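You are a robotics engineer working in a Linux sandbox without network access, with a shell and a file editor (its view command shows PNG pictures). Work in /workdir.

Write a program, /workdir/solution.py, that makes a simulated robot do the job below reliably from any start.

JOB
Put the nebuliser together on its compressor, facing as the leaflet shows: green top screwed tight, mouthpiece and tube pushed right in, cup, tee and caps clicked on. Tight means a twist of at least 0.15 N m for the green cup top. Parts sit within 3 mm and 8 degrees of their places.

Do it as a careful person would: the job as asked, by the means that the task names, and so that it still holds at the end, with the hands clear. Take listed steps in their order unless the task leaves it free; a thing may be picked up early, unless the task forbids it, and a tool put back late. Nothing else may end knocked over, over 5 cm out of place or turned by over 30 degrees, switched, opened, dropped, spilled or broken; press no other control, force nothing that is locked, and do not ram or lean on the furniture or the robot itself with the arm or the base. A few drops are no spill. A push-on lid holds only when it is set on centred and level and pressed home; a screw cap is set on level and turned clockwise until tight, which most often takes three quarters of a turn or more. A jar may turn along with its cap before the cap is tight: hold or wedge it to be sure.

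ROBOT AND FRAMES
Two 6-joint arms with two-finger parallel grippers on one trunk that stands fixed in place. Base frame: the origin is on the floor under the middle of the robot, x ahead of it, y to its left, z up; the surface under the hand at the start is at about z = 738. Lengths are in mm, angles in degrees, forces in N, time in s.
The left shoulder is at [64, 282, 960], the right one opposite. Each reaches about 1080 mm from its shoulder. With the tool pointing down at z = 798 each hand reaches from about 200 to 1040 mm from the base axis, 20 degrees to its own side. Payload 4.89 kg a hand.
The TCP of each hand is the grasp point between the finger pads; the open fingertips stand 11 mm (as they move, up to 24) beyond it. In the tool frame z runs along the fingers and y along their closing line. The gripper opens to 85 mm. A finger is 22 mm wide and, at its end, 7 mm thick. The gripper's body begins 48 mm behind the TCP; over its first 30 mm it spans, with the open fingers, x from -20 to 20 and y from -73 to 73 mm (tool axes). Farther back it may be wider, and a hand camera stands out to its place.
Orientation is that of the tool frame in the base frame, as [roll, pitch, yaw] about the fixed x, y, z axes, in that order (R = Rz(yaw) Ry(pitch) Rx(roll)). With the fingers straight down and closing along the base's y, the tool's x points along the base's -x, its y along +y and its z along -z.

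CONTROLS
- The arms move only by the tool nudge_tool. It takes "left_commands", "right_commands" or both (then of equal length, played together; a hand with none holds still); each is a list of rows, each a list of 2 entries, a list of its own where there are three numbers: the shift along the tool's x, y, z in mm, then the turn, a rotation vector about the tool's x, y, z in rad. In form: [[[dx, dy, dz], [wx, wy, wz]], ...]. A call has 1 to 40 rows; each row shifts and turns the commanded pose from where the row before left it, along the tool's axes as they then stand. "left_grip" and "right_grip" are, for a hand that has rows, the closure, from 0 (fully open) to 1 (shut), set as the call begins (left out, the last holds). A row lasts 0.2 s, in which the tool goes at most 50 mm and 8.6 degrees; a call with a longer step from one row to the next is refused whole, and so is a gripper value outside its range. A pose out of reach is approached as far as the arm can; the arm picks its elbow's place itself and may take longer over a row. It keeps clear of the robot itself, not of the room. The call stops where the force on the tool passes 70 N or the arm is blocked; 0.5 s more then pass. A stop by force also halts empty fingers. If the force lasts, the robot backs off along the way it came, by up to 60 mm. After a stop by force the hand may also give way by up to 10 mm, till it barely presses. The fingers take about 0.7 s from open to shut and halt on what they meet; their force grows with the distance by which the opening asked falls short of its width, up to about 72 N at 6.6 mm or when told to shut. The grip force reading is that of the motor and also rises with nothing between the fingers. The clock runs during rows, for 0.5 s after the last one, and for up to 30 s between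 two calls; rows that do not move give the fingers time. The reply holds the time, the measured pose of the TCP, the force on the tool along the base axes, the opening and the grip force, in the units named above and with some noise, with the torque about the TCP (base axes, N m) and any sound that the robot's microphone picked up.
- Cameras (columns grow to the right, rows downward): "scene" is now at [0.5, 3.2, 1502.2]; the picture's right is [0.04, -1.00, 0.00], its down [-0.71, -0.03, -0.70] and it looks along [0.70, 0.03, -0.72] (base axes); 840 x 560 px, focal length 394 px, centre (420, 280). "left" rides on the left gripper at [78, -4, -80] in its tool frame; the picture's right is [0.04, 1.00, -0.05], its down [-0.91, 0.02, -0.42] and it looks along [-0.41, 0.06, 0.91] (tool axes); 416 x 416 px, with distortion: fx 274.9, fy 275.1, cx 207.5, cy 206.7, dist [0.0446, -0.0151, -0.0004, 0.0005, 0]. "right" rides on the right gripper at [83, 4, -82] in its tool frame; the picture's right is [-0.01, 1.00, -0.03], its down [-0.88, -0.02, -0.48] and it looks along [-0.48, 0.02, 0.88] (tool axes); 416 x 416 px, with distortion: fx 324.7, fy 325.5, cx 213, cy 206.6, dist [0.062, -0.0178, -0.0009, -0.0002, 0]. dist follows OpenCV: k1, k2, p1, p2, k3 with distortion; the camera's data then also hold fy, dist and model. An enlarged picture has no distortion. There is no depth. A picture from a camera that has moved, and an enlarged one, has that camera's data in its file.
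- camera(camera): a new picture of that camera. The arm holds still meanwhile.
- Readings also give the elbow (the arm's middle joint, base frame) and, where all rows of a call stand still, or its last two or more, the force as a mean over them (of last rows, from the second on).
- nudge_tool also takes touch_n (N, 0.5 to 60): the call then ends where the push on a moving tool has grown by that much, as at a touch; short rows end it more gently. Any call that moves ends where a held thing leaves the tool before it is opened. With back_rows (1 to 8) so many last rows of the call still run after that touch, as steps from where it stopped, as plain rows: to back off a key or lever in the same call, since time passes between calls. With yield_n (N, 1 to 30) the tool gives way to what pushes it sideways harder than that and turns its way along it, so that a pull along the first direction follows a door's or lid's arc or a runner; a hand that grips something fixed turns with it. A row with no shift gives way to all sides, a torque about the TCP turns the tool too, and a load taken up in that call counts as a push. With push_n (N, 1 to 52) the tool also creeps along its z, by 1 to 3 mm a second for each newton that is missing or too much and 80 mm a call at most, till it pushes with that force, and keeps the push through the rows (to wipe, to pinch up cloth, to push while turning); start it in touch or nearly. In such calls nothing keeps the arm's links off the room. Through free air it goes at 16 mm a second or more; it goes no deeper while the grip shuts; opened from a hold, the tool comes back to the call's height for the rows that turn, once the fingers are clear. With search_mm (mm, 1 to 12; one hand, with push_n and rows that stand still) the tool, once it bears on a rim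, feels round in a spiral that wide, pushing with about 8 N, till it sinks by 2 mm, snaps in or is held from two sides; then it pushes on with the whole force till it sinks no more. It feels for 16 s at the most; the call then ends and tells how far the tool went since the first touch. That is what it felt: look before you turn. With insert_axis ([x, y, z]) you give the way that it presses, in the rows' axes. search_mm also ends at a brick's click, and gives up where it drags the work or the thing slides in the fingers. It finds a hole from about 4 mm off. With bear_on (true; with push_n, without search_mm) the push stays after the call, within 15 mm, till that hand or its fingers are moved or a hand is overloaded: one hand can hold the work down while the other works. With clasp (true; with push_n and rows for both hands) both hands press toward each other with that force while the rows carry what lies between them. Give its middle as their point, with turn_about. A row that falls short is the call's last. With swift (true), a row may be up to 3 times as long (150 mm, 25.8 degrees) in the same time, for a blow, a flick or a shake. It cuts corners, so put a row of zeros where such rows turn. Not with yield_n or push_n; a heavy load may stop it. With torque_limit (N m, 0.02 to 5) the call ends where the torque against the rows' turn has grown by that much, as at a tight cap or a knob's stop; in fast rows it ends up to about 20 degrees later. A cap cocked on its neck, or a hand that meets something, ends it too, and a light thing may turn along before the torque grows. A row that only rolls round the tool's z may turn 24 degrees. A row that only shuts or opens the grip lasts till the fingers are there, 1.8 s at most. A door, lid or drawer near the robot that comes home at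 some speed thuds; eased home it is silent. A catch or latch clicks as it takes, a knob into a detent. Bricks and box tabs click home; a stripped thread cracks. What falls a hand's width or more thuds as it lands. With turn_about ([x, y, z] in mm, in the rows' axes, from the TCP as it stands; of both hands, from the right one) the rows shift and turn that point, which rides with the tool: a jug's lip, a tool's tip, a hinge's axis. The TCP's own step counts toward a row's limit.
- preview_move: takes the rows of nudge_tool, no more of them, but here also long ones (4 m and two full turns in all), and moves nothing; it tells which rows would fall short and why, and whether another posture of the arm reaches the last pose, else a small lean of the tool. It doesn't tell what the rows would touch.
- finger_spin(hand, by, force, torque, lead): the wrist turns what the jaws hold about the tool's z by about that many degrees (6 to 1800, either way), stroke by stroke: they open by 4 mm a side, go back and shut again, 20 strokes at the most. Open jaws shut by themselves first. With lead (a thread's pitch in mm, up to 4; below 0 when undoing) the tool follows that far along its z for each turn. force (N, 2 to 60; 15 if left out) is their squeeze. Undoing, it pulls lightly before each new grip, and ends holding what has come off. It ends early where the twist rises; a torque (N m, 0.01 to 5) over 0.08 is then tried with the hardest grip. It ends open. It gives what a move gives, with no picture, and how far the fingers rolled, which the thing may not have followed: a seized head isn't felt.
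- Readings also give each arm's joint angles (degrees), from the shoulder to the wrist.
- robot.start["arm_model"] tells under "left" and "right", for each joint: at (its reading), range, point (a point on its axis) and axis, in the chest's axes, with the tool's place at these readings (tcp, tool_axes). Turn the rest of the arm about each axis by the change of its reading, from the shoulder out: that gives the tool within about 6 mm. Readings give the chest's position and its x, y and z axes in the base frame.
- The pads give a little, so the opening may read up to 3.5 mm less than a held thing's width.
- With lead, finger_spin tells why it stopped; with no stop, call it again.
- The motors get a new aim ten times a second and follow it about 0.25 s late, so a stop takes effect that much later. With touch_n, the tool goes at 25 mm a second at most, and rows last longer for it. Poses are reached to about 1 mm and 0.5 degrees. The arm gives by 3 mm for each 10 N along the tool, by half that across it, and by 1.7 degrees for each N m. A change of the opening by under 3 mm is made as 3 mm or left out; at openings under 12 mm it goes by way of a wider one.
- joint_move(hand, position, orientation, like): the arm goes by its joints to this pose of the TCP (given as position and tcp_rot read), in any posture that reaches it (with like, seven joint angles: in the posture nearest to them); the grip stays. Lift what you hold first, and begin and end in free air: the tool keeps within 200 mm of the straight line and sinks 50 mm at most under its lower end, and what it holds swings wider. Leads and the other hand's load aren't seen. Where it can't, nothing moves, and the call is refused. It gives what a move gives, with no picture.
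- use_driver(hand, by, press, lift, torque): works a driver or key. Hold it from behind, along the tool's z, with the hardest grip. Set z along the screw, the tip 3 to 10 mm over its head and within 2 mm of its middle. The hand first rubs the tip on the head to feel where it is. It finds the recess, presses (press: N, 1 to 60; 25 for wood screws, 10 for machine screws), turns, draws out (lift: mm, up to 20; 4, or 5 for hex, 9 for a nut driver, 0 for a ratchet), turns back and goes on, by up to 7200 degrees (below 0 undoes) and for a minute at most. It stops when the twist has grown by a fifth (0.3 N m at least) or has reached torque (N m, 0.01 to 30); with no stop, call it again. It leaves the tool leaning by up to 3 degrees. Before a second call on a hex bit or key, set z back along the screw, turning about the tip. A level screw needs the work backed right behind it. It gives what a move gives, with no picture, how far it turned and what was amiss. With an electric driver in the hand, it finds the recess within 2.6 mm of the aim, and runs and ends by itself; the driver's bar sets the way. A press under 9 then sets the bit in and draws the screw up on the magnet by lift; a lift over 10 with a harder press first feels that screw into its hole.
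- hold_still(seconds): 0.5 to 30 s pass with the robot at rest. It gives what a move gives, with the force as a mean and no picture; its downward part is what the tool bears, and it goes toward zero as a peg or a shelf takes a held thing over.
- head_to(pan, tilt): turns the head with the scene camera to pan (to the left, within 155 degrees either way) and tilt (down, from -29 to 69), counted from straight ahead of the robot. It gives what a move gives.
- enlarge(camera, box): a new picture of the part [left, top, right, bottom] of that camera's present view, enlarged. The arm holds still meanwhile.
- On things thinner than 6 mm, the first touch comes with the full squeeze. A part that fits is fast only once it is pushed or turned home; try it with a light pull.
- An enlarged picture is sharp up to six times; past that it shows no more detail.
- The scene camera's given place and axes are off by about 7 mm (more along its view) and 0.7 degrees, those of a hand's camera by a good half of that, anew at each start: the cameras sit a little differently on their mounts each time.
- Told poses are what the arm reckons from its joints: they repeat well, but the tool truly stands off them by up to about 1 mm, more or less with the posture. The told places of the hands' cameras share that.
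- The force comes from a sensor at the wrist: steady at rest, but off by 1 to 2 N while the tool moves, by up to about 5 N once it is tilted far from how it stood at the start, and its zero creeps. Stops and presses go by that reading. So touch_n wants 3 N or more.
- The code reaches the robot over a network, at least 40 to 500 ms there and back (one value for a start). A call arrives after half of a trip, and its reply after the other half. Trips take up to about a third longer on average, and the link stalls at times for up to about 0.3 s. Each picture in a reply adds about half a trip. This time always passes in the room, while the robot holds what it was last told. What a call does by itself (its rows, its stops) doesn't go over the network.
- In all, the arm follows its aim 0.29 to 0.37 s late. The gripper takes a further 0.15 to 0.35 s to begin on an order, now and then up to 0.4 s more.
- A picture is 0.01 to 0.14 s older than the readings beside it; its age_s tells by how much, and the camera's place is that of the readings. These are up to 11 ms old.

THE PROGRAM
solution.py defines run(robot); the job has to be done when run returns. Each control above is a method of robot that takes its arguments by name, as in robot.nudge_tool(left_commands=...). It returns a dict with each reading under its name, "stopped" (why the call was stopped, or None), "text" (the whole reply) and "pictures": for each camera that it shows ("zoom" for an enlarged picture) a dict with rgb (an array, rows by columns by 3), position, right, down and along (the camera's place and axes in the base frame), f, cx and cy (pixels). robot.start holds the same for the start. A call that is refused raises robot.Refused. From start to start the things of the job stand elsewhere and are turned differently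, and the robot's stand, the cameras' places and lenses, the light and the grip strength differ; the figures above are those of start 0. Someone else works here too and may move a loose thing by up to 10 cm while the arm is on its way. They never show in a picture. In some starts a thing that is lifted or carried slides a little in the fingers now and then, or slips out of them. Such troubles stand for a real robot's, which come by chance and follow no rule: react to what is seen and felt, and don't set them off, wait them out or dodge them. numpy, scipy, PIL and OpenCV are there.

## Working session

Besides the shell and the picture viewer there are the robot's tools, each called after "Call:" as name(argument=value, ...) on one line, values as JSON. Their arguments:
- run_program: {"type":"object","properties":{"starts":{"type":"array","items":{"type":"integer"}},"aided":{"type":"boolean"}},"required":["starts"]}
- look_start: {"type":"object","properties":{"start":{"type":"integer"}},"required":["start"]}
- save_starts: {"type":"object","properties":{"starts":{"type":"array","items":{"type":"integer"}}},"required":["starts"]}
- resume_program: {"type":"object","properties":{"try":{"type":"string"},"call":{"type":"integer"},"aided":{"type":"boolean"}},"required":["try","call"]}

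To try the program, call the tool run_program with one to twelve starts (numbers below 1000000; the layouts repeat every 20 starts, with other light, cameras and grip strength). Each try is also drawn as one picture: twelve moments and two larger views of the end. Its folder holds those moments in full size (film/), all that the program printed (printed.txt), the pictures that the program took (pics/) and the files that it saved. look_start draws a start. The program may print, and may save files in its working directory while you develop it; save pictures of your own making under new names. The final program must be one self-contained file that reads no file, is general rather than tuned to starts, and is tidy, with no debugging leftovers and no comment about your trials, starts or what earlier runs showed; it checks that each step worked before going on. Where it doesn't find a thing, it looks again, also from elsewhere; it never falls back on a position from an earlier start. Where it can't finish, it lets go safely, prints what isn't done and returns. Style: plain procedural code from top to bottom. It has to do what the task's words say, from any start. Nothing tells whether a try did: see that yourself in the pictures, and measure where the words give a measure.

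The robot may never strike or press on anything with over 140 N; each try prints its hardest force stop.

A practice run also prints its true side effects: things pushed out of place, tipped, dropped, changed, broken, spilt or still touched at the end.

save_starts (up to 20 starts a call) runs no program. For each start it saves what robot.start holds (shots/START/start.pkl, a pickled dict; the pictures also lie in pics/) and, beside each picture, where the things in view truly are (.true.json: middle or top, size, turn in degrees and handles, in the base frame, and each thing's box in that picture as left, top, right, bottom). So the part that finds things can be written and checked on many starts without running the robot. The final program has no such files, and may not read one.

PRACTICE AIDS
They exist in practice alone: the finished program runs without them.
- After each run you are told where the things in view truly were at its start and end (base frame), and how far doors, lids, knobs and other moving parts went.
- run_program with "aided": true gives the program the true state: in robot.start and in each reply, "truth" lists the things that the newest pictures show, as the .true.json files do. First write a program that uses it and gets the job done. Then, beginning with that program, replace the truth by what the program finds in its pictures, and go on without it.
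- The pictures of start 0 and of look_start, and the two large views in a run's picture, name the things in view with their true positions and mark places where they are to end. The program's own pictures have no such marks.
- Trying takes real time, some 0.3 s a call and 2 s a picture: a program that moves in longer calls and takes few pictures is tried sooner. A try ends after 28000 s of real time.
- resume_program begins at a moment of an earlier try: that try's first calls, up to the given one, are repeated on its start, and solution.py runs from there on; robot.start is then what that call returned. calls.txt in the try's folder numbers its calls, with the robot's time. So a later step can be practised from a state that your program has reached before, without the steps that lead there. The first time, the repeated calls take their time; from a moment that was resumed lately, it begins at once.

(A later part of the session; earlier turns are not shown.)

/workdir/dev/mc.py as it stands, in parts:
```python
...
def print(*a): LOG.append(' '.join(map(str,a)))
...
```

View /tmp/v41.png

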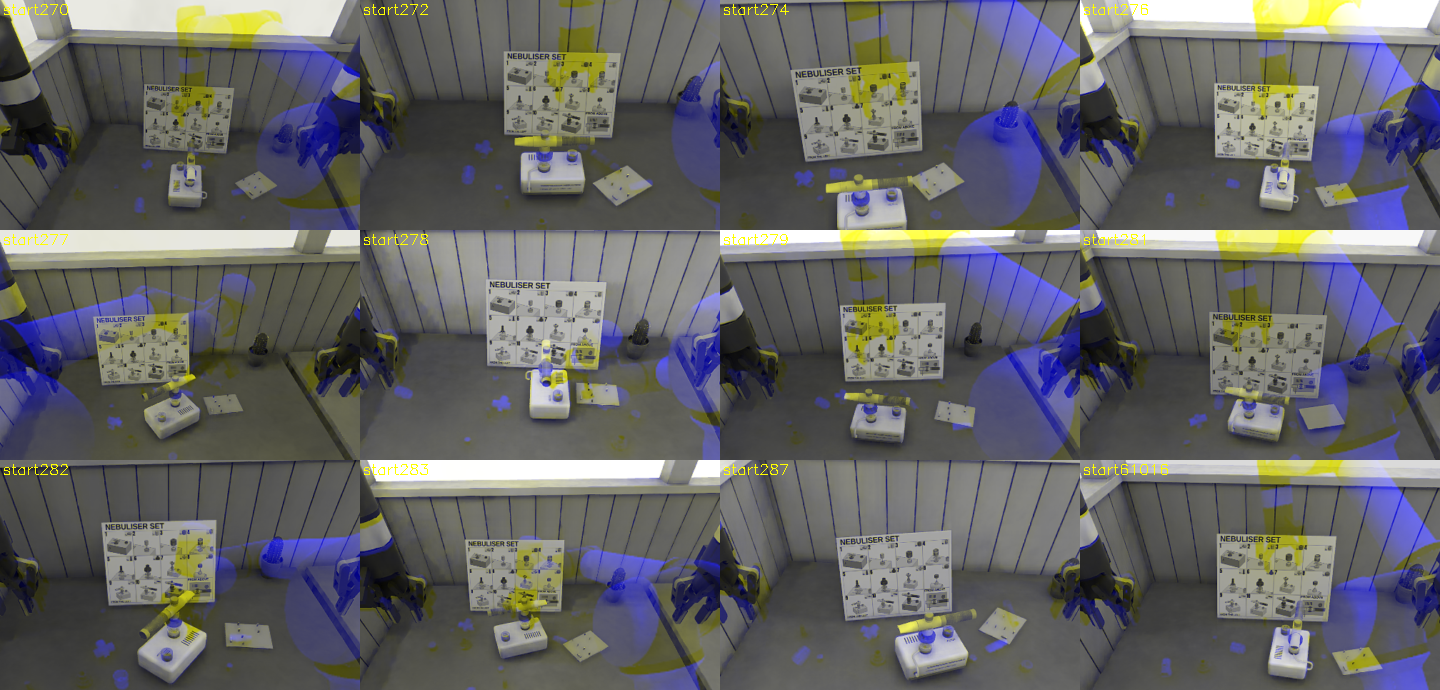

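```bash
cd /workdir && for d in runs/036_*; do echo -n "$(basename $d): screw "; sed -n '/DONE baffle/,/DONE top/p' $d/log.txt | grep '   roll' | awk '{if($4>m)m=$4} END{printf "%s ",m}'; echo -n " last "; sed -n '/DONE tube/,$p' $d/log.txt | grep '   roll' | awk '{printf "%s ",$4}'; echo -n " snaps $(grep -c 'heard: snap\|heard:.*snap' $d/log.txt) pops $(grep -c 'pop' $d/log.txt) other: "; grep -o 'heard: [a-z, ]*' $d/log.txt | grep -v snap | tr '\n' ' '; echo; done; cat dev/p2_fit.py
```

```text
036_start270: screw 0.79  last 0.37 0.80  snaps 4 pops 0 other: 
036_start272: screw 0.30  last 0.27 0.49  snaps 4 pops 0 other: 
036_start274: screw 0.47  last 0.19 0.52  snaps 4 pops 0 other: 
036_start276: screw 0.57  last 0.49  snaps 4 pops 0 other: 
036_start277: screw 0.47  last 0.41 0.76  snaps 4 pops 0 other: 
036_start278: screw 0.49  last 0.38 0.65  snaps 4 pops 0 other: 
036_start279: screw 0.69  last 0.17 0.51  snaps 4 pops 0 other: 
036_start281: screw 0.43  last 0.28 0.43 0.40  snaps 4 pops 0 other: 
036_start282: screw 0.45  last 0.16 0.64  snaps 4 pops 0 other: 
036_start283: screw 0.50  last 0.39 0.77  snaps 4 pops 0 other: 
036_start287: screw 0.55  last 0.40 0.79  snaps 4 pops 0 other: 
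036_start61016: screw 0.62  last 0.35 0.67  snaps 4 pops 0 other: 
# ---------------------------------------------------------------- pictures, and fitting shapes to their edges

def lathe(section, axes=np.eye(3), at=(0, 0, 0), flat=([0], [1])):
    """A solid turned from a section, with a map of which (radius, height) lie inside it."""
    section = np.array(section, float)
    filled = cv2.fillPoly(np.zeros((150, 800), np.uint8), [np.round((section + [35, 0]) * 5).astype(np.int32)], 1)
    return {'section': np.vstack([section, section[:1]]), 'axes': axes, 'at': np.array(at, float), 'flat': flat,
            'inside': cv2.erode(filled, np.ones((3, 3))) > 0}


def surface(body, t, a):
    """Points of a turned solid, t corners along its section and at the angle a round it."""
    z, r = (np.interp(t % (len(column) - 1), np.arange(len(column)), column) + 0 * a for column in body['section'].T)
    return np.stack([r * np.cos(a), r * np.sin(a) * np.interp(z, *body['flat']), z], -1) @ body['axes'].T + body['at']


def surface_frame(body, t, a):
    """Points, directions round and along the section, and normals."""
    X = surface(body, t, a)
    around, along = unit(surface(body, t, a + 1e-3) - X), unit(surface(body, t + 1e-3, a) - X)
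    return X, around, along, unit(np.cross(around, along))


def local_seat(name):
    """Where a part belongs in the compressor's frame, at scale 1."""
    place = UP * SEATS[name][0] + (SOCKET_AT if name in ('filter', 'cover') else 0)
    if name in SIDEWAYS:
        return place + EX * SIDEWAYS[name] * 13.6, tool_axes(EX * SIDEWAYS[name], UP)
    return place, np.eye(3)


def frame_lines(middle, half):
    """Points and directions along the sides of a level rectangle."""
    return [[middle + along * t + across * half * side, along] for along, across in ((EX, EY), (EY, EX))
            for side in (1, -1) for t in np.arange(0.8 - along @ half, along @ half - 0.5, 2)]


def bodies_of(name):
    if name == 'compressor':
        return [lathe(SPIGOT), lathe(SOCKET, at=SOCKET_AT)]
    if name == 'rack':
        peg = [(3, 0), (3, 3), (RACK_HEIGHT, 3), (RACK_HEIGHT, 0)]
        return [lathe(peg, at=(x, y, 0), flat=([0], [0.6])) for x, y in RACK_PEGS]
    if name == 'tee':
        return [lathe(SECTIONS[name]), lathe(TEE_PEG), lathe(TEE_PIPE, np.eye(3)[:, [1, 2, 0]], UP * TEE_PIPE_HEIGHT)]
    return [lathe(SECTIONS[name], flat=BILL) if name == 'mouthpiece' else lathe(SECTIONS[name])]


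def marks_of(name):
    """Points and directions of the lines that a thing shows besides the edges of its solids."""
    if name == 'cup':
        return [[turn(UP, a) @ [19.5, 0, z], turn(UP, a) @ EY] for z in CUP_MARKS for a in range(0, 360, 8)]
    return [point for frame in FRAMES.get(name, []) for point in frame_lines(*np.array(frame))]


def make_shape(name, parts=()):
    """The solids of a thing and of the parts seated on it, with their rims, sides and marks sampled."""
    bodies, lines = bodies_of(name), marks_of(name)
    for part in parts:
        P, R = local_seat(part)
        bodies += [dict(body, at=P + R @ body['at'], axes=R @ body['axes']) for body in bodies_of(part)]
        lines += [[P + R @ point, R @ along] for point, along in marks_of(part)]
    rims, sides = [], []
    for body in bodies:
        section = body['section']
        for i, (z, r) in enumerate(section[:-1]):
            a = np.linspace(0, 2 * np.pi, int(5 * r), endpoint=False)
            rims.append(np.stack([*surface_frame(body, i, a)[:2], surface_frame(body, i - 0.02, a)[3],
                                  surface_frame(body, i + 0.02, a)[3]], 1))
            n = int(abs(section[i + 1, 0] - z) / 1.25)
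            if n > 1 and r > 0:
                X, _, along, normal = surface_frame(body, i + (np.arange(n)[:, None] + 0.5) / n,
                                                    np.linspace(0, 2 * np.pi, 49))
                sides.append(np.stack([X, along, normal], 2))
    return {'bodies': bodies, 'rims': np.vstack(rims), 'sides': np.vstack(sides),
            'lines': np.array(lines, float).reshape(-1, 2, 3)}


def in_sight(shape, X, eye):
    """Which points the shape's solids leave in sight from eye."""
    way = 0.6 + np.arange(0, 2 if len(shape['bodies']) > 3 else 1, 1 / 35) ** 1.5 * 60
    rays = X[:, None] + unit(eye - X)[:, None] * way[:, None]
    seen = np.ones(len(X), bool)
    for body in shape['bodies']:
        q = (rays[seen] - body['at']) @ body['axes']
        r = np.hypot(q[..., 0], q[..., 1] / np.interp(q[..., 2], *body['flat']))
        rows, columns = np.minimum(r * 5 + 0.5, 149).astype(int), np.clip(q[..., 2] * 5 + 175.5, 0, 799).astype(int)
        seen[seen.copy()] = ~body['inside'][rows, columns].any(1)
    return seen


def outline(shape, eye):
    """The edge points seen from eye, their directions and weights, in the shape's own frame."""
    X, T, before, after = shape['rims'].transpose(1, 0, 2)
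    front = [((eye - X) * normal).sum(1) > 0 for normal in (before, after)]
    weight = np.where(front[0] != front[1], 1, 0.35 * (front[0] & ((before * after).sum(1) < 0.85)))
    sides = shape['sides']
    facing = ((eye - sides[:, :, 0]) * sides[:, :, 2]).sum(2)
    i, j = np.nonzero(facing[:, 1:] * facing[:, :-1] < 0)
    share = (facing[i, j] / (facing[i, j] - facing[i, j + 1]))[:, None, None]
    more = np.vstack([(sides[i, j] * (1 - share) + sides[i, j + 1] * share)[:, :2], shape['lines']])
    X, T = np.vstack([X[weight > 0], more[:, 0]]), np.vstack([T[weight > 0], more[:, 1]])
    weight = np.r_[weight[weight > 0], np.ones(len(more))]
    seen = in_sight(shape, X, eye)
    return X[seen], T[seen], weight[seen]


def camera_pose(shot):
    """Where the camera stood, with its mounting error taken out."""
    error = job['camera error'][shot['camera']]
    return compose(shot['told'], (error[:3], rotation(error[3:])))


def project(shot, points):
    C, A = camera_pose(shot)
    q = (points - C) @ A
    return q[..., :2] / np.maximum(q[..., 2:], 1) * shot['f'] + [shot['cx'] - 0.5, shot['cy'] - 0.5]


def behind(eye, balls, points):
    """Which points the balls hide from eye."""
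    to_balls = balls[:, :3] - eye
    depth = unit(points - eye) @ to_balls.T
    return ((depth > 0) & (depth < norm(points - eye)[..., None] + balls[:, 3])
            & (norm(to_balls) ** 2 - depth ** 2 < (balls[:, 3] + 0.3) ** 2) & (norm(to_balls) > 60)).any(-1)


def as_shot(camera, picture):
    told = np.array(picture['position']), np.array([picture[k] for k in ('right', 'down', 'along')]).T
    return {'camera': camera, 'told': told, 'f': picture['f'], 'cx': picture['cx'], 'cy': picture['cy'],
            'rgb': picture['rgb'], 'log': cv2.GaussianBlur(np.log(picture['rgb'].astype(np.float32) + 20), (0, 0), 1.0),
            'balls': np.vstack([hand_balls(tool_pose(hand), reading(hand, 'finger_gap')) for hand in HANDS])}


def close_up(hand, point, width):
    """An enlarged picture from a hand's camera, about width mm wide at point."""
    stay(hand, 1)
    lens = dict(job['lens'][hand], told=compose(tool_pose(hand), job['mount'][hand]))
    side = lens['rgb'].shape[0]
    half = min(lens['f'] * width / 2 / norm(point - lens['told'][0]), side / 2 - 1)
    u, v = np.clip(project(lens, point), half, side - half)
    box = [float(edge) for edge in (u - half, v - half, u + half, v + half)]
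    shot = as_shot(hand, call('enlarge', camera=hand, box=box)['pictures']['zoom'])
    return dict(shot, balls=np.vstack([shot['balls'], whole_arm(OTHER[hand])]))


def sample(image, pixels):
    pixels = pixels.astype(np.float32)
    return cv2.remap(image, pixels[..., 0], pixels[..., 1], cv2.INTER_LINEAR, borderMode=cv2.BORDER_REPLICATE)


def nearest_edges(shot, pixels, normals, spread):
    """For each pixel, the way along its normal to the edges near it, and how sure that is."""
    step = max(0.5, spread / 6)
    along = np.arange(-18, 19) * step
    grid = pixels[:, None] + normals[:, None] * along[:, None]
    reach = normals[:, None] * max(0.6 * step, 0.9)
    rise = norm(sample(shot['log'], grid + reach) - sample(shot['log'], grid - reach))
    a, b, c = rise[:, :-2], rise[:, 1:-1], rise[:, 2:]
    offset = along[1:-1] + step * np.clip(0.5 * (a - c) / (a - 2 * b + c - 1e-9), -0.5, 0.5)
    weight = ((b > a) & (b >= c) & (b > 0.04)) * b ** 2 / (b ** 2 + 0.12 ** 2) * np.exp(-0.5 * (offset / spread) ** 2)
    total = weight.sum(1)
    return (weight * offset).sum(1) / (total + 1e-9), total / (total + 0.15)


def edge_terms(name, pose, shot, spread):
    """Edge points of a thing, which way and how far (mm) the picture wants each moved, sureness and weight."""
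    P, R = pose
    C, A = camera_pose(shot)
    X, T, weight = outline(job['shapes'][name], (C - P) @ R / job['scale'])
    if any(held and held[0] == name for held in job['held'].values()):
        X = X * SQUEEZED.get(name, 1)
    X, T = X @ R.T * job['scale'] + P, T @ R.T
    pixels = project(shot, X)
    weight = weight * ((pixels > 3) & (pixels < np.array(shot['rgb'].shape[1::-1]) - 4)).all(1)
    weight = weight * ~behind(C, shot['balls'], X)
    if name in SEATS and P[2] > job['table'] + 60:
        Q, B = job['poses']['compressor']
        weight = weight * in_sight(job['shapes']['built'], (X - Q) @ B / job['scale'], (C - Q) @ B / job['scale'])
    across = np.cross(X - C, T)
    across /= norm(across @ A[:, :2])[:, None] + 1e-9
    per_mm = shot['f'] / np.maximum((X - C) @ A[:, 2], 1)
    offset, sure = nearest_edges(shot, pixels, across @ A[:, :2], max(spread * np.median(per_mm), 0.8))
    return X, across, offset / per_mm, sure, weight


def fit(name, pose, shots, spreads=(3, 2) + FINE, firm=np.full(6, 0.01), axes=np.eye(3)):
    """Move a pose till the thing's edges lie on the pictures'; also gives the share of them that was found.

    firm tells how hard the given pose is kept, along and about the columns of axes.
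    """
    P, R = pose
    hub = UP * size_of(name)[0] / 2 if name in SECTIONS else np.zeros(3)
    frame = np.kron(np.eye(2), axes)
    keep = frame @ np.diag(np.asarray(firm) * [1, 1, 1, 400, 400, 400]) @ frame.T
    for spread in spreads:
        X, across, offset, sure, weight = map(np.concatenate, zip(*[edge_terms(name, (P, R), shot, spread)
                                                                    for shot in shots]))
        centre = P + R @ hub
        J = np.c_[across, np.cross(X - centre, across)]
        back = np.r_[pose[0] + pose[1] @ hub - centre, rotvec(pose[1] @ R.T)]
        damping = np.diag([0.5, 0.5, 0.5, 100, 100, 100])
        move = np.linalg.solve(J.T @ (J * (sure * weight)[:, None]) + keep + damping,
                               J.T @ (sure * weight * offset) * 1.2 + keep @ back)
        R = rotation(move[3:]) @ R
        P = centre + move[:3] - R @ hub
    return (P, R), (sure * weight).sum() / (weight.sum() + 5)


def viewpoint(hand, point, yaw, lean, distance):
    """The tool pose from which the hand's camera has point in its middle."""
    R = pointing_down(yaw, lean)
    place, axes = job['mount'][hand]
    return point - R @ (axes[:, 2] * distance + place), R


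def heading_to(hand, point):
    d = point - job['arm'][hand]['base']
    return np.degrees(np.arctan2(d[1], d[0]))


def look_from(hand, point, width, yaw, lean, distance, unlike=()):
    """A close-up of point from the clear place nearest to the one asked for, and away from those of other pictures.

    yaw counts from the arm's heading.
    """
    changes = product(range(-125, 126, 25), (0, 10, 20, 35, -15), (0, 60, 130, 200))
    for more_yaw, more_lean, farther in sorted(changes, key=lambda change: np.abs(change) @ [2, 4, 1]):
        pose = viewpoint(hand, point, heading_to(hand, point) + yaw + more_yaw, min(lean + more_lean, 40),
                         distance + farther)
        eye = compose(pose, job['mount'][hand])[0]
        if (all(angle(eye - point, shot['told'][0] - point) > 20 for shot in unlike)
                and not behind(eye, whole_arm(OTHER[hand]), point)
                and clearance(hand, pose, loaded=True) > 20 and route(hand, pose)):
            travel(hand, pose)
            return close_up(hand, point, width)
    raise Setback(f'the {hand} camera gets no view')


def calibrate(shots, spreads):
    """Fit the compressor's place, the kit's scale and the hand cameras' mounting errors to pictures of its top."""
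    keep = np.r_[np.zeros(5), [1, 1, 1, 1e5, 1e5, 1e5] * 2]
    for spread in spreads:
        P, R = job['poses']['compressor']
        errors = np.r_[np.zeros(5), job['camera error']['left'], job['camera error']['right']]
        H, g, found = np.diag(keep + 1e-3), -keep * errors, []
        for shot in shots:
            X, across, offset, sure, weight = edge_terms('compressor', (P, R), shot, spread)
            C, A = camera_pose(shot)
            J = np.zeros((len(X), 17))
            J[:, :5] = np.c_[across, np.cross(X - P, across)[:, 2], ((X - P) * across).sum(1)]
            first = 5 + 6 * HANDS.index(shot['camera'])
            J[:, first:first + 6] = -np.c_[across @ A, np.cross(X - C, across) @ A]
            H += J.T @ (J * (sure * weight)[:, None])
            g += J.T @ (sure * weight * offset)
            found.append((sure * weight).sum() / (weight.sum() + 5))
        move = np.linalg.solve(H, g)
        job['poses']['compressor'] = P + move[:3], rotation(UP * move[3]) @ R
        job['scale'] *= 1 + move[4]
        job['camera error']['left'] = job['camera error']['left'] + move[5:11]
        job['camera error']['right'] = job['camera error']['right'] + move[11:]
    return min(found)
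```

```bash
cd /workdir && cat dev/p[0-9]_*.py > /tmp/final.py && python - <<'E'
import ast,re,collections
src=open('/tmp/final.py').read(); t=ast.parse(src)
names=collections.Counter(n.id for n in ast.walk(t) if isinstance(n,ast.Name) and isinstance(n.ctx,ast.Load))
for n in t.body:
    if isinstance(n,(ast.FunctionDef,ast.ClassDef)) and not names[n.name]: print('unused def',n.name)
    if isinstance(n,ast.Assign):
        for x in ast.walk(n.targets[0]):
            if isinstance(x,ast.Name) and not names[x.id]: print('unused const',x.id)
    if isinstance(n,ast.FunctionDef):
        loads={x.id for x in ast.walk(n) if isinstance(x,ast.Name) and isinstance(x.ctx,ast.Load)}
        st={x.id for x in ast.walk(n) if isinstance(x,ast.Name) and isinstance(x.ctx,ast.Store)}|{a.arg for a in n.args.args}
        if st-loads-{'_'}: print(n.name,'unused',st-loads-{'_'})
print(collections.Counter(n.name for n in t.body if isinstance(n,ast.FunctionDef)).most_common(1))
print([ (k,c) for k,c in collections.Counter(re.findall(r"job\['([a-z ]+)'\]",src)).items() if c<2])
print(re.findall(r'.*(?:truth|open\(|pickle|trial|debug|TODO).*',src), len(src.split('\n')))
E
awk 'length>120' /tmp/final.py; grep -n "print(" /tmp/final.py
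```

```text
unused def run
[('norm', 1)]
[]
[] 1791
1771:            print(f'{step}: {setback}')
1788:    print('Not done: ' + ', '.join(steps) if steps else 'The nebuliser is put together.')
```

```bash
cd /workdir && cat dev/p[0-9]_*.py > solution.py && python -c "import ast;ast.parse(open('solution.py').read())" && grep -c "development only" solution.py; md5sum solution.py
```

```text
0
ca636f43a40bdf36d8a1b8e8929f4f66  solution.py
```

Call:
run_program(starts=[300,304,305,306,308,309,311,313,315,42016,42002,42017])

```text
start 300: the program ran to its end; ended at 1294 s after 1143 calls; force stops 0; side effects: none; picture: runs/037_start300/film.png
truly, at the start (base frame, mm): nebuliser compressor middle [735.0, -4.0, 781.0], turned -109.0 degrees; felt filter middle [886.0, 236.0, 747.0], turned -35.0 degrees; blue jet baffle middle [891.0, 173.0, 759.0], turned -164.0 degrees; mouthpiece middle [805.0, -335.0, 754.0], turned 44.0 degrees; ribbed tube middle [781.0, -188.0, 750.0], turned 7.0 degrees; filter cover middle [615.0, -249.0, 749.0], turned 155.0 degrees; nebuliser cup middle [608.0, -12.0, 756.0], turned -85.0 degrees; green cup top middle [605.0, 326.0, 756.0], turned -103.0 degrees; white tee piece middle [643.0, 133.0, 751.0], turned 84.0 degrees; orange valve cap middle [852.0, -136.0, 744.0], turned 153.0 degrees; drying rack middle [851.0, -331.0, 746.0], turned -94.0 degrees
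truly, at the end (base frame, mm): nebuliser compressor middle [733.0, -5.0, 781.0], turned -111.0 degrees; felt filter middle [744.0, -69.0, 814.0], turned -56.0 degrees; blue jet baffle middle [738.0, 19.0, 850.0], turned 176.0 degrees; mouthpiece middle [754.0, 60.0, 899.0], turned -111.0 degrees; ribbed tube middle [713.0, -45.0, 899.0], turned -112.0 degrees; filter cover middle [743.0, -70.0, 816.0], turned -111.0 degrees; nebuliser cup middle [738.0, 18.0, 836.0], turned -163.0 degrees; green cup top middle [738.0, 18.0, 868.0], turned 84.0 degrees; white tee piece middle [738.0, 18.0, 898.0], turned 69.0 degrees; orange valve cap middle [738.0, 18.0, 923.0], turned 162.0 degrees
cup: the cup is not where it was
The nebuliser is put together.

start 304: the program ran to its end; ended at 1233 s after 1134 calls; force stops 0; side effects: none; picture: runs/037_start304/film.png
truly, at the start (base frame, mm): nebuliser compressor middle [722.0, 4.0, 776.0], turned -169.0 degrees; felt filter middle [918.0, -216.0, 742.0], turned -155.0 degrees; blue jet baffle middle [843.0, 114.0, 754.0], turned 61.0 degrees; mouthpiece middle [747.0, -232.0, 750.0], turned -50.0 degrees; ribbed tube middle [884.0, -300.0, 745.0], turned -162.0 degrees; filter cover middle [711.0, 155.0, 744.0], turned 26.0 degrees; nebuliser cup middle [749.0, 398.0, 751.0], turned 53.0 degrees; green cup top middle [605.0, 250.0, 751.0], turned -168.0 degrees; white tee piece middle [884.0, 186.0, 746.0], turned -142.0 degrees; orange valve cap middle [746.0, 255.0, 738.0], turned 125.0 degrees; drying rack middle [787.0, -236.0, 740.0], turned -50.0 degrees
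truly, at the end (base frame, mm): nebuliser compressor middle [724.0, 5.0, 776.0], turned -169.0 degrees; blue jet baffle middle [746.0, 13.0, 848.0], turned 44.0 degrees; mouthpiece middle [791.0, 22.0, 899.0], turned -169.0 degrees; ribbed tube middle [677.0, 0.0, 899.0], turned -169.0 degrees; filter cover middle [672.0, -39.0, 813.0], turned 10.0 degrees; nebuliser cup middle [746.0, 14.0, 833.0], turned -178.0 degrees; green cup top middle [746.0, 14.0, 866.0], turned -41.0 degrees; white tee piece middle [746.0, 14.0, 897.0], turned -169.0 degrees; orange valve cap middle [746.0, 14.0, 924.0], turned 103.0 degrees
The nebuliser is put together.

start 305: the program ran to its end; ended at 1426 s after 1257 calls; force stops 0; side effects: none; picture: runs/037_start305/film.png
truly, at the start (base frame, mm): nebuliser compressor middle [686.0, -1.0, 791.0], turned -95.0 degrees; felt filter middle [753.0, 374.0, 757.0], turned 3.0 degrees; blue jet baffle middle [736.0, 329.0, 769.0], turned -168.0 degrees; mouthpiece middle [741.0, -277.0, 764.0], turned -178.0 degrees; ribbed tube middle [883.0, -206.0, 760.0], turned 47.0 degrees; filter cover middle [542.0, 103.0, 759.0], turned -111.0 degrees; nebuliser cup middle [653.0, 327.0, 766.0], turned -117.0 degrees; green cup top middle [557.0, -57.0, 765.0], turned -169.0 degrees; white tee piece middle [686.0, 179.0, 761.0], turned -28.0 degrees; orange valve cap middle [527.0, -180.0, 753.0], turned 64.0 degrees; drying rack middle [742.0, -264.0, 755.0], turned -95.0 degrees
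truly, at the end (base frame, mm): nebuliser compressor middle [685.0, 0.0, 791.0], turned -100.0 degrees; felt filter middle [708.0, -64.0, 825.0], turned -52.0 degrees; blue jet baffle middle [685.0, 24.0, 862.0], turned 167.0 degrees; mouthpiece middle [693.0, 69.0, 914.0], turned -100.0 degrees; ribbed tube middle [672.0, -46.0, 914.0], turned -100.0 degrees; filter cover middle [707.0, -64.0, 827.0], turned -100.0 degrees; nebuliser cup middle [685.0, 24.0, 848.0], turned -34.0 degrees; green cup top middle [685.0, 24.0, 881.0], turned 2.0 degrees; white tee piece middle [685.0, 24.0, 912.0], turned -100.0 degrees; orange valve cap middle [685.0, 24.0, 938.0], turned 71.0 degrees
mouthpiece: the mouthpiece is not right home
The nebuliser is put together.

start 306: the program ran to its end; ended at 1673 s after 1327 calls; force stops 0; side effects: none; picture: runs/037_start306/film.png
truly, at the start (base frame, mm): nebuliser compressor middle [771.0, -146.0, 791.0], turned 84.0 degrees; felt filter middle [957.0, 197.0, 758.0], turned 169.0 degrees; blue jet baffle middle [661.0, -4.0, 769.0], turned 2.0 degrees; mouthpiece middle [746.0, -324.0, 765.0], turned -119.0 degrees; ribbed tube middle [808.0, -444.0, 763.0], turned -4.0 degrees; filter cover middle [568.0, -439.0, 760.0], turned -55.0 degrees; nebuliser cup middle [751.0, 38.0, 767.0], turned 180.0 degrees; green cup top middle [675.0, 247.0, 766.0], turned -43.0 degrees; white tee piece middle [864.0, 7.0, 762.0], turned 4.0 degrees; orange valve cap middle [637.0, -299.0, 754.0], turned 157.0 degrees; drying rack middle [757.0, -362.0, 756.0], turned -119.0 degrees; nebuliser leaflet middle [1024.0, -187.0, 874.0], turned -90.0 degrees
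truly, at the end (base frame, mm): nebuliser compressor middle [773.0, -147.0, 791.0], turned 82.0 degrees; felt filter middle [748.0, -84.0, 825.0], turned 146.0 degrees; blue jet baffle middle [774.0, -170.0, 861.0], turned -6.0 degrees; mouthpiece middle [767.0, -215.0, 912.0], turned 81.0 degrees; ribbed tube middle [784.0, -101.0, 913.0], turned 81.0 degrees; filter cover middle [748.0, -84.0, 827.0], turned -98.0 degrees; nebuliser cup middle [774.0, -170.0, 847.0], turned 124.0 degrees; green cup top middle [774.0, -170.0, 879.0], turned -147.0 degrees; white tee piece middle [774.0, -170.0, 910.0], turned 82.0 degrees; orange valve cap middle [774.0, -170.0, 936.0], turned 164.0 degrees
tube: no hand can hold the tee
tube: the fingers got no hold of the tee
The nebuliser is put together.

start 308: the program ran to its end; ended at 1323 s after 1078 calls; force stops 0; side effects: none; picture: runs/037_start308/film.png
truly, at the start (base frame, mm): nebuliser compressor middle [613.0, 59.0, 776.0], turned -106.0 degrees; felt filter middle [722.0, -305.0, 742.0], turned 88.0 degrees; blue jet baffle middle [416.0, 234.0, 754.0], turned 174.0 degrees; mouthpiece middle [518.0, -302.0, 744.0], turned 38.0 degrees; ribbed tube middle [790.0, -225.0, 745.0], turned 84.0 degrees; filter cover middle [455.0, -192.0, 744.0], turned -128.0 degrees; nebuliser cup middle [447.0, 173.0, 751.0], turned 8.0 degrees; green cup top middle [762.0, 103.0, 750.0], turned -3.0 degrees; white tee piece middle [551.0, 244.0, 746.0], turned 81.0 degrees; orange valve cap middle [781.0, 345.0, 738.0], turned 76.0 degrees; drying rack middle [678.0, -197.0, 740.0], turned -92.0 degrees
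truly, at the end (base frame, mm): nebuliser compressor middle [612.0, 60.0, 776.0], turned -106.0 degrees; mouthpiece middle [626.0, 128.0, 897.0], turned -106.0 degrees; ribbed tube middle [595.0, 17.0, 897.0], turned -106.0 degrees; filter cover middle [628.0, -5.0, 812.0], turned -106.0 degrees; nebuliser cup middle [614.0, 84.0, 832.0], turned -33.0 degrees; green cup top middle [614.0, 84.0, 864.0], turned -84.0 degrees; white tee piece middle [614.0, 84.0, 895.0], turned 74.0 degrees; orange valve cap middle [614.0, 84.0, 921.0], turned 47.0 degrees
mouthpiece: no clear way for the left hand
mouthpiece: no clear way for the left hand
The nebuliser is put together.

start 309: the program ran to its end; ended at 1270 s after 1117 calls; force stops 0; side effects: none; picture: runs/037_start309/film.png
truly, at the start (base frame, mm): nebuliser compressor middle [690.0, 18.0, 785.0], turned -23.0 degrees; felt filter middle [903.0, -115.0, 751.0], turned 179.0 degrees; blue jet baffle middle [800.0, 219.0, 763.0], turned 82.0 degrees; mouthpiece middle [628.0, -194.0, 754.0], turned 54.0 degrees; ribbed tube middle [773.0, -306.0, 758.0], turned -8.0 degrees; filter cover middle [553.0, 113.0, 753.0], turned -172.0 degrees; nebuliser cup middle [585.0, 278.0, 760.0], turned -175.0 degrees; green cup top middle [813.0, -151.0, 760.0], turned 110.0 degrees; white tee piece middle [687.0, 158.0, 755.0], turned 171.0 degrees; orange valve cap middle [656.0, 271.0, 748.0], turned -73.0 degrees; drying rack middle [700.0, -256.0, 750.0], turned -46.0 degrees
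truly, at the end (base frame, mm): nebuliser compressor middle [676.0, -74.0, 785.0], turned -38.0 degrees; blue jet baffle middle [655.0, -64.0, 854.0], turned 46.0 degrees; mouthpiece middle [619.0, -36.0, 905.0], turned -38.0 degrees; ribbed tube middle [710.0, -105.0, 906.0], turned -37.0 degrees; filter cover middle [742.0, -83.0, 820.0], turned 142.0 degrees; nebuliser cup middle [655.0, -63.0, 840.0], turned 124.0 degrees; green cup top middle [655.0, -63.0, 873.0], turned 0.0 degrees; white tee piece middle [655.0, -63.0, 903.0], turned 143.0 degrees; orange valve cap middle [655.0, -63.0, 929.0], turned -107.0 degrees
filter: the compressor is not measured well
The nebuliser is put together.

start 311: the program ran to its end; ended at 1230 s after 1071 calls; force stops 0; side effects: none; picture: runs/037_start311/film.png
truly, at the start (base frame, mm): nebuliser compressor middle [600.0, 13.0, 790.0], turned -7.0 degrees; felt filter middle [610.0, 186.0, 756.0], turned -69.0 degrees; blue jet baffle middle [720.0, 185.0, 768.0], turned -146.0 degrees; mouthpiece middle [629.0, -147.0, 759.0], turned -109.0 degrees; ribbed tube middle [871.0, -250.0, 759.0], turned -111.0 degrees; filter cover middle [722.0, -115.0, 758.0], turned -93.0 degrees; nebuliser cup middle [564.0, 378.0, 765.0], turned -165.0 degrees; green cup top middle [504.0, -157.0, 765.0], turned -4.0 degrees; white tee piece middle [814.0, 175.0, 760.0], turned -127.0 degrees; orange valve cap middle [738.0, 232.0, 753.0], turned -156.0 degrees; drying rack middle [742.0, -244.0, 754.0], turned -109.0 degrees
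truly, at the end (base frame, mm): nebuliser compressor middle [600.0, 10.0, 790.0], turned -17.0 degrees; felt filter middle [665.0, 25.0, 824.0], turned -85.0 degrees; blue jet baffle middle [576.0, 13.0, 860.0], turned -177.0 degrees; mouthpiece middle [533.0, 26.0, 911.0], turned -17.0 degrees; ribbed tube middle [643.0, -7.0, 911.0], turned -17.0 degrees; filter cover middle [665.0, 25.0, 826.0], turned -18.0 degrees; nebuliser cup middle [576.0, 13.0, 846.0], turned 122.0 degrees; green cup top middle [576.0, 13.0, 879.0], turned 124.0 degrees; white tee piece middle [576.0, 13.0, 909.0], turned 163.0 degrees; orange valve cap middle [576.0, 13.0, 935.0], turned 172.0 degrees
The nebuliser is put together.

start 313: the program ran to its end; ended at 1295 s after 1204 calls; force stops 0; side effects: none; picture: runs/037_start313/film.png
truly, at the start (base frame, mm): nebuliser compressor middle [707.0, 60.0, 792.0], turned -106.0 degrees; felt filter middle [493.0, -85.0, 758.0], turned -178.0 degrees; blue jet baffle middle [547.0, 228.0, 770.0], turned -106.0 degrees; mouthpiece middle [749.0, -120.0, 766.0], turned -76.0 degrees; ribbed tube middle [865.0, -142.0, 764.0], turned 165.0 degrees; filter cover middle [592.0, 458.0, 760.0], turned 170.0 degrees; nebuliser cup middle [517.0, 57.0, 767.0], turned -49.0 degrees; green cup top middle [578.0, -90.0, 767.0], turned -14.0 degrees; white tee piece middle [716.0, 313.0, 762.0], turned 92.0 degrees; orange valve cap middle [864.0, 375.0, 754.0], turned 116.0 degrees; drying rack middle [784.0, -140.0, 756.0], turned -76.0 degrees
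truly, at the end (base frame, mm): nebuliser compressor middle [769.0, 59.0, 792.0], turned -108.0 degrees; blue jet baffle middle [772.0, 84.0, 864.0], turned -124.0 degrees; mouthpiece middle [787.0, 127.0, 916.0], turned -108.0 degrees; ribbed tube middle [751.0, 16.0, 916.0], turned -108.0 degrees; filter cover middle [783.0, -8.0, 829.0], turned 72.0 degrees; nebuliser cup middle [772.0, 83.0, 850.0], turned -47.0 degrees; green cup top middle [772.0, 83.0, 883.0], turned 160.0 degrees; white tee piece middle [772.0, 83.0, 914.0], turned 72.0 degrees; orange valve cap middle [772.0, 83.0, 940.0], turned 84.0 degrees
filter: the compressor is not measured well
The nebuliser is put together.

start 315: the program ran to its end; ended at 1631 s after 1210 calls; force stops 2, the hardest at 90 N; side effects: none; picture: runs/037_start315/film.png
truly, at the start (base frame, mm): nebuliser compressor middle [618.0, -19.0, 791.0], turned -173.0 degrees; felt filter middle [765.0, 177.0, 758.0], turned -111.0 degrees; blue jet baffle middle [468.0, 196.0, 769.0], turned -157.0 degrees; mouthpiece middle [668.0, -278.0, 764.0], turned -21.0 degrees; ribbed tube middle [831.0, -278.0, 760.0], turned -179.0 degrees; filter cover middle [722.0, -114.0, 759.0], turned 19.0 degrees; nebuliser cup middle [504.0, 294.0, 766.0], turned 41.0 degrees; green cup top middle [382.0, 226.0, 766.0], turned -40.0 degrees; white tee piece middle [576.0, 165.0, 761.0], turned -104.0 degrees; orange valve cap middle [460.0, -132.0, 754.0], turned 95.0 degrees; drying rack middle [700.0, -231.0, 756.0], turned -82.0 degrees
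truly, at the end (base frame, mm): nebuliser compressor middle [658.0, -4.0, 791.0], turned 93.0 degrees; felt filter middle [622.0, 52.0, 824.0], turned 136.0 degrees; mouthpiece middle [668.0, -278.0, 764.0], turned -21.0 degrees; ribbed tube middle [831.0, -278.0, 760.0], turned -179.0 degrees; filter cover middle [623.0, 52.0, 826.0], turned -86.0 degrees; nebuliser cup middle [663.0, -27.0, 846.0], turned -9.0 degrees; green cup top middle [663.0, -27.0, 878.0], turned 80.0 degrees; white tee piece middle [516.0, 258.0, 761.0], turned -11.0 degrees; orange valve cap middle [460.0, -132.0, 754.0], turned 95.0 degrees
cup: the cup slipped out of the fingers
tee: the tee slipped out of the fingers
tee: the tee did not stay where it was put
tee: the left hand was stopped: stopped in row 10 (left hand): the force on the tool passed its limit at 90 N (the readings are from after the stop); the commanded pose is now the measured one
tee: the fingers got no hold of the tee
tee: the fingers got no hold of the tee
tee: the fingers got no hold of the tee
tee: the left hand was stopped: stopped in row 1 (left hand): the force on the tool passed its limit at 81 N (the readings are from after the stop); the commanded pose is now the measured one
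tee: the fingers got no hold of the tee
tee: the compressor is not where it was
tee: the tee slipped out of the fingers
Not done: tee, cap, mouthpiece, tube, last check of the top

start 42016: the program ran to its end; ended at 1358 s after 1219 calls; force stops 0; side effects: none; picture: runs/037_start42016/film.png
truly, at the start (base frame, mm): nebuliser compressor middle [667.0, -128.0, 785.0], turned -8.0 degrees; felt filter middle [758.0, 147.0, 751.0], turned 49.0 degrees; blue jet baffle middle [841.0, -41.0, 762.0], turned -127.0 degrees; mouthpiece middle [779.0, -198.0, 753.0], turned -102.0 degrees; ribbed tube middle [746.0, -315.0, 753.0], turned 86.0 degrees; filter cover middle [463.0, -64.0, 753.0], turned 69.0 degrees; nebuliser cup middle [702.0, 58.0, 760.0], turned -109.0 degrees; green cup top middle [624.0, 172.0, 759.0], turned 80.0 degrees; white tee piece middle [602.0, 293.0, 769.0], turned -175.0 degrees; orange valve cap middle [669.0, -242.0, 747.0], turned -103.0 degrees; drying rack middle [658.0, -355.0, 749.0], turned -79.0 degrees
truly, at the end (base frame, mm): nebuliser compressor middle [668.0, -130.0, 785.0], turned -7.0 degrees; felt filter middle [731.0, -104.0, 819.0], turned 25.0 degrees; blue jet baffle middle [644.0, -131.0, 855.0], turned -134.0 degrees; mouthpiece middle [599.0, -125.0, 907.0], turned -7.0 degrees; ribbed tube middle [714.0, -140.0, 907.0], turned -8.0 degrees; filter cover middle [731.0, -104.0, 821.0], turned -8.0 degrees; nebuliser cup middle [644.0, -131.0, 841.0], turned -69.0 degrees; green cup top middle [644.0, -131.0, 874.0], turned -14.0 degrees; white tee piece middle [644.0, -131.0, 905.0], turned 173.0 degrees; orange valve cap middle [644.0, -131.0, 931.0], turned -124.0 degrees
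tee: the tee slid in the fingers
mouthpiece: the mouthpiece did not slide onto its seat
The nebuliser is put together.

start 42002: the program ran to its end; ended at 1274 s after 1031 calls; force stops 0; side effects: none; picture: runs/037_start42002/film.png
truly, at the start (base frame, mm): nebuliser compressor middle [647.0, -8.0, 791.0], turned 143.0 degrees; felt filter middle [587.0, -193.0, 754.0], turned -42.0 degrees; blue jet baffle middle [506.0, 406.0, 767.0], turned -29.0 degrees; mouthpiece middle [708.0, -248.0, 762.0], turned -95.0 degrees; ribbed tube middle [864.0, -154.0, 757.0], turned 151.0 degrees; filter cover middle [879.0, 35.0, 756.0], turned -10.0 degrees; nebuliser cup middle [527.0, 139.0, 769.0], turned -82.0 degrees; green cup top middle [541.0, 256.0, 763.0], turned 28.0 degrees; white tee piece middle [661.0, 212.0, 758.0], turned -58.0 degrees; orange valve cap middle [859.0, 242.0, 749.0], turned -177.0 degrees; drying rack middle [736.0, -282.0, 751.0], turned -95.0 degrees
truly, at the end (base frame, mm): nebuliser compressor middle [647.0, -7.0, 791.0], turned 143.0 degrees; blue jet baffle middle [670.0, -19.0, 870.0], turned -65.0 degrees; mouthpiece middle [711.0, -50.0, 927.0], turned 143.0 degrees; ribbed tube middle [609.0, 28.0, 927.0], turned 143.0 degrees; filter cover middle [572.0, 2.0, 831.0], turned -39.0 degrees; nebuliser cup middle [671.0, -19.0, 854.0], turned -86.0 degrees; green cup top middle [671.0, -19.0, 890.0], turned -144.0 degrees; white tee piece middle [671.0, -19.0, 925.0], turned -37.0 degrees; orange valve cap middle [671.0, -19.0, 954.0], turned 161.0 degrees
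The nebuliser is put together.

start 42017: the program ran to its end; ended at 1644 s after 1434 calls; force stops 0; side effects: none; picture: runs/037_start42017/film.png
truly, at the start (base frame, mm): nebuliser compressor middle [685.0, 6.0, 794.0], turned 124.0 degrees; felt filter middle [857.0, 83.0, 759.0], turned 54.0 degrees; blue jet baffle middle [845.0, 133.0, 771.0], turned 112.0 degrees; mouthpiece middle [833.0, -57.0, 761.0], turned 83.0 degrees; ribbed tube middle [912.0, -176.0, 762.0], turned 51.0 degrees; filter cover middle [492.0, -2.0, 761.0], turned -145.0 degrees; nebuliser cup middle [710.0, 444.0, 768.0], turned 177.0 degrees; green cup top middle [566.0, 153.0, 768.0], turned 45.0 degrees; white tee piece middle [655.0, 226.0, 763.0], turned 65.0 degrees; orange valve cap middle [754.0, 258.0, 755.0], turned -163.0 degrees; drying rack middle [774.0, -216.0, 757.0], turned -81.0 degrees
truly, at the end (base frame, mm): nebuliser compressor middle [685.0, 8.0, 794.0], turned 125.0 degrees; felt filter middle [621.0, 39.0, 830.0], turned 148.0 degrees; blue jet baffle middle [702.0, -9.0, 868.0], turned 87.0 degrees; mouthpiece middle [729.0, -48.0, 921.0], turned 125.0 degrees; ribbed tube middle [661.0, 51.0, 921.0], turned 125.0 degrees; filter cover middle [621.0, 38.0, 832.0], turned -53.0 degrees; nebuliser cup middle [702.0, -9.0, 853.0], turned 157.0 degrees; green cup top middle [702.0, -9.0, 887.0], turned 127.0 degrees; white tee piece middle [702.0, -9.0, 919.0], turned 125.0 degrees; orange valve cap middle [702.0, -9.0, 946.0], turned 172.0 degrees
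filter: the filter is not where it was
mouthpiece: the mouthpiece slipped out of the fingers
mouthpiece: the mouthpiece is not right home
The nebuliser is put together.
```

```bash
cd /workdir; ls runs/037_start315/film; ls runs/037_start315/pics | grep png | tr '\n' ' ' | cut -c1-3000; echo; grep -n "camera$" runs/037_start315/calls.txt
```

```text
00_0s.png
01_51s.png
02_120s.png
03_188s.png
04_291s.png
05_545s.png
06_672s.png
07_924s.png
08_1080s.png
09_1238s.png
10_1528s.png
11_1631s.png
000_left.png 000_right.png 000_scene.png 009_scene.png 010_zoom.png 011_zoom.png 012_zoom.png 013_zoom.png 014_zoom.png 015_zoom.png 021_zoom.png 024_zoom.png 030_zoom.png 036_zoom.png 042_zoom.png 051_zoom.png 054_zoom.png 060_zoom.png 066_zoom.png 072_zoom.png 077_scene.png 078_zoom.png 079_zoom.png 080_zoom.png 081_zoom.png 082_zoom.png 083_zoom.png 089_zoom.png 099_zoom.png 1000_zoom.png 1005_zoom.png 1028_zoom.png 1033_zoom.png 1047_scene.png 1048_zoom.png 1049_zoom.png 1050_zoom.png 1051_zoom.png 1052_zoom.png 1053_zoom.png 1058_zoom.png 105_zoom.png 1065_scene.png 1066_zoom.png 1067_zoom.png 1068_zoom.png 1069_zoom.png 1070_zoom.png 1071_zoom.png 1076_zoom.png 1081_zoom.png 1089_zoom.png 1097_zoom.png 1102_zoom.png 111_zoom.png 1128_zoom.png 1133_zoom.png 1141_zoom.png 1151_zoom.png 1156_zoom.png 1158_zoom.png 1163_zoom.png 117_zoom.png 1184_zoom.png 1189_zoom.png 1193_scene.png 1194_zoom.png 1195_zoom.png 1196_zoom.png 1197_zoom.png 1198_zoom.png 1199_zoom.png 1204_zoom.png 1206_zoom.png 1211_zoom.png 1216_zoom.png 1221_zoom.png 1229_zoom.png 1231_zoom.png 1236_zoom.png 1241_zoom.png 1246_zoom.png 1255_zoom.png 1265_zoom.png 126_zoom.png 131_zoom.png 137_zoom.png 143_zoom.png 153_zoom.png 158_zoom.png 167_zoom.png 173_zoom.png 179_zoom.png 185_zoom.png 194_zoom.png 199_zoom.png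 208_zoom.png 213_zoom.png 222_zoom.png 228_zoom.png 237_zoom.png 248_zoom.png 253_zoom.png 255_zoom.png 284_zoom.png 290_zoom.png 298_zoom.png 309_zoom.png 314_zoom.png 316_zoom.png 367_zoom.png 373_zoom.png 381_zoom.png 391_zoom.png 396_zoom.png 418_zoom.png 423_zoom.png 432_zoom.png 442_zoom.png 447_scene.png 448_zoom.png 449_zoom.png 450_zoom.png 451_zoom.png 452_zoom.png 453_zoom.png 458_zoom.png 463_zoom.png 471_zoom.png 478_zoom.png 483_zoom.png 485_zoom.png 512_zoom.png 517_zoom.png 526_zoom.png 536_zoom.png 541_zoom.png 543_zoom.png 587_zoom.png 592_zoom.png 600_zoom.png 609_zoom.png 614_zoom.png 616_zoom.png 721_zoom.png 726_zoom.png 735_zoom.png 745_zoom.png 750_scene.png 751_zoom.png 752_zoom.png 753_zoom.png 754_zoom.png 755_zoom.png 756_zoom.png 761_zoom.png 766_zoom.png 774_zoom.png 784_zoom.png 790_zoom.png 801_zoom.png 806_zoom.png 810_scene.png 811_zoom.png 812_zoom.png 813_zoom.png 814_zoom.png 815_zoom.png 816_zoom.png 821_zoom.png 826_zoom.png 834_zoom.png 844_zoom.png 849_zoom.png 871_zoom.png 876_zoom.png 886_scene.png 887_zoom.png 888_zoom.png 889_zoom.png 890_zoom.png 891_zoom.png 892_zoom.png 897_zoom.png 904_scene.png 905_zoom.png 906_zoom.png 907_zoom.png 908_zoom.png 909_zoom.png 910_zoom.png 915_zoom.png 920_zoom.png 928_zoom.png 935_scene.png 936_zoom.png 937_zoom.png 938_zoom.png 939_zoom.png 940_zoom.png 941_zoom.png 946_zoom.png 951_zoom.png 959_zoom.png 966_scene.png 967_zoom.png 968_zoom.png 969_zoom.png 970_zoom.png 971_zoom.png 972_zoom.png 977_zoom.png 982_zoom.png 990_zoom.png 

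8:8 7.6 s camera
65:65 79.5 s camera
403:403 516.3 s camera
695:695 948.0 s camera
754:754 1026.0 s camera
829:829 1121.5 s camera
847:847 1147.9 s camera
878:878 1193.2 s camera
909:909 1238.0 s camera
989:989 1337.3 s camera
1007:1007 1362.5 s camera
1133:1133 1527.8 s camera
```

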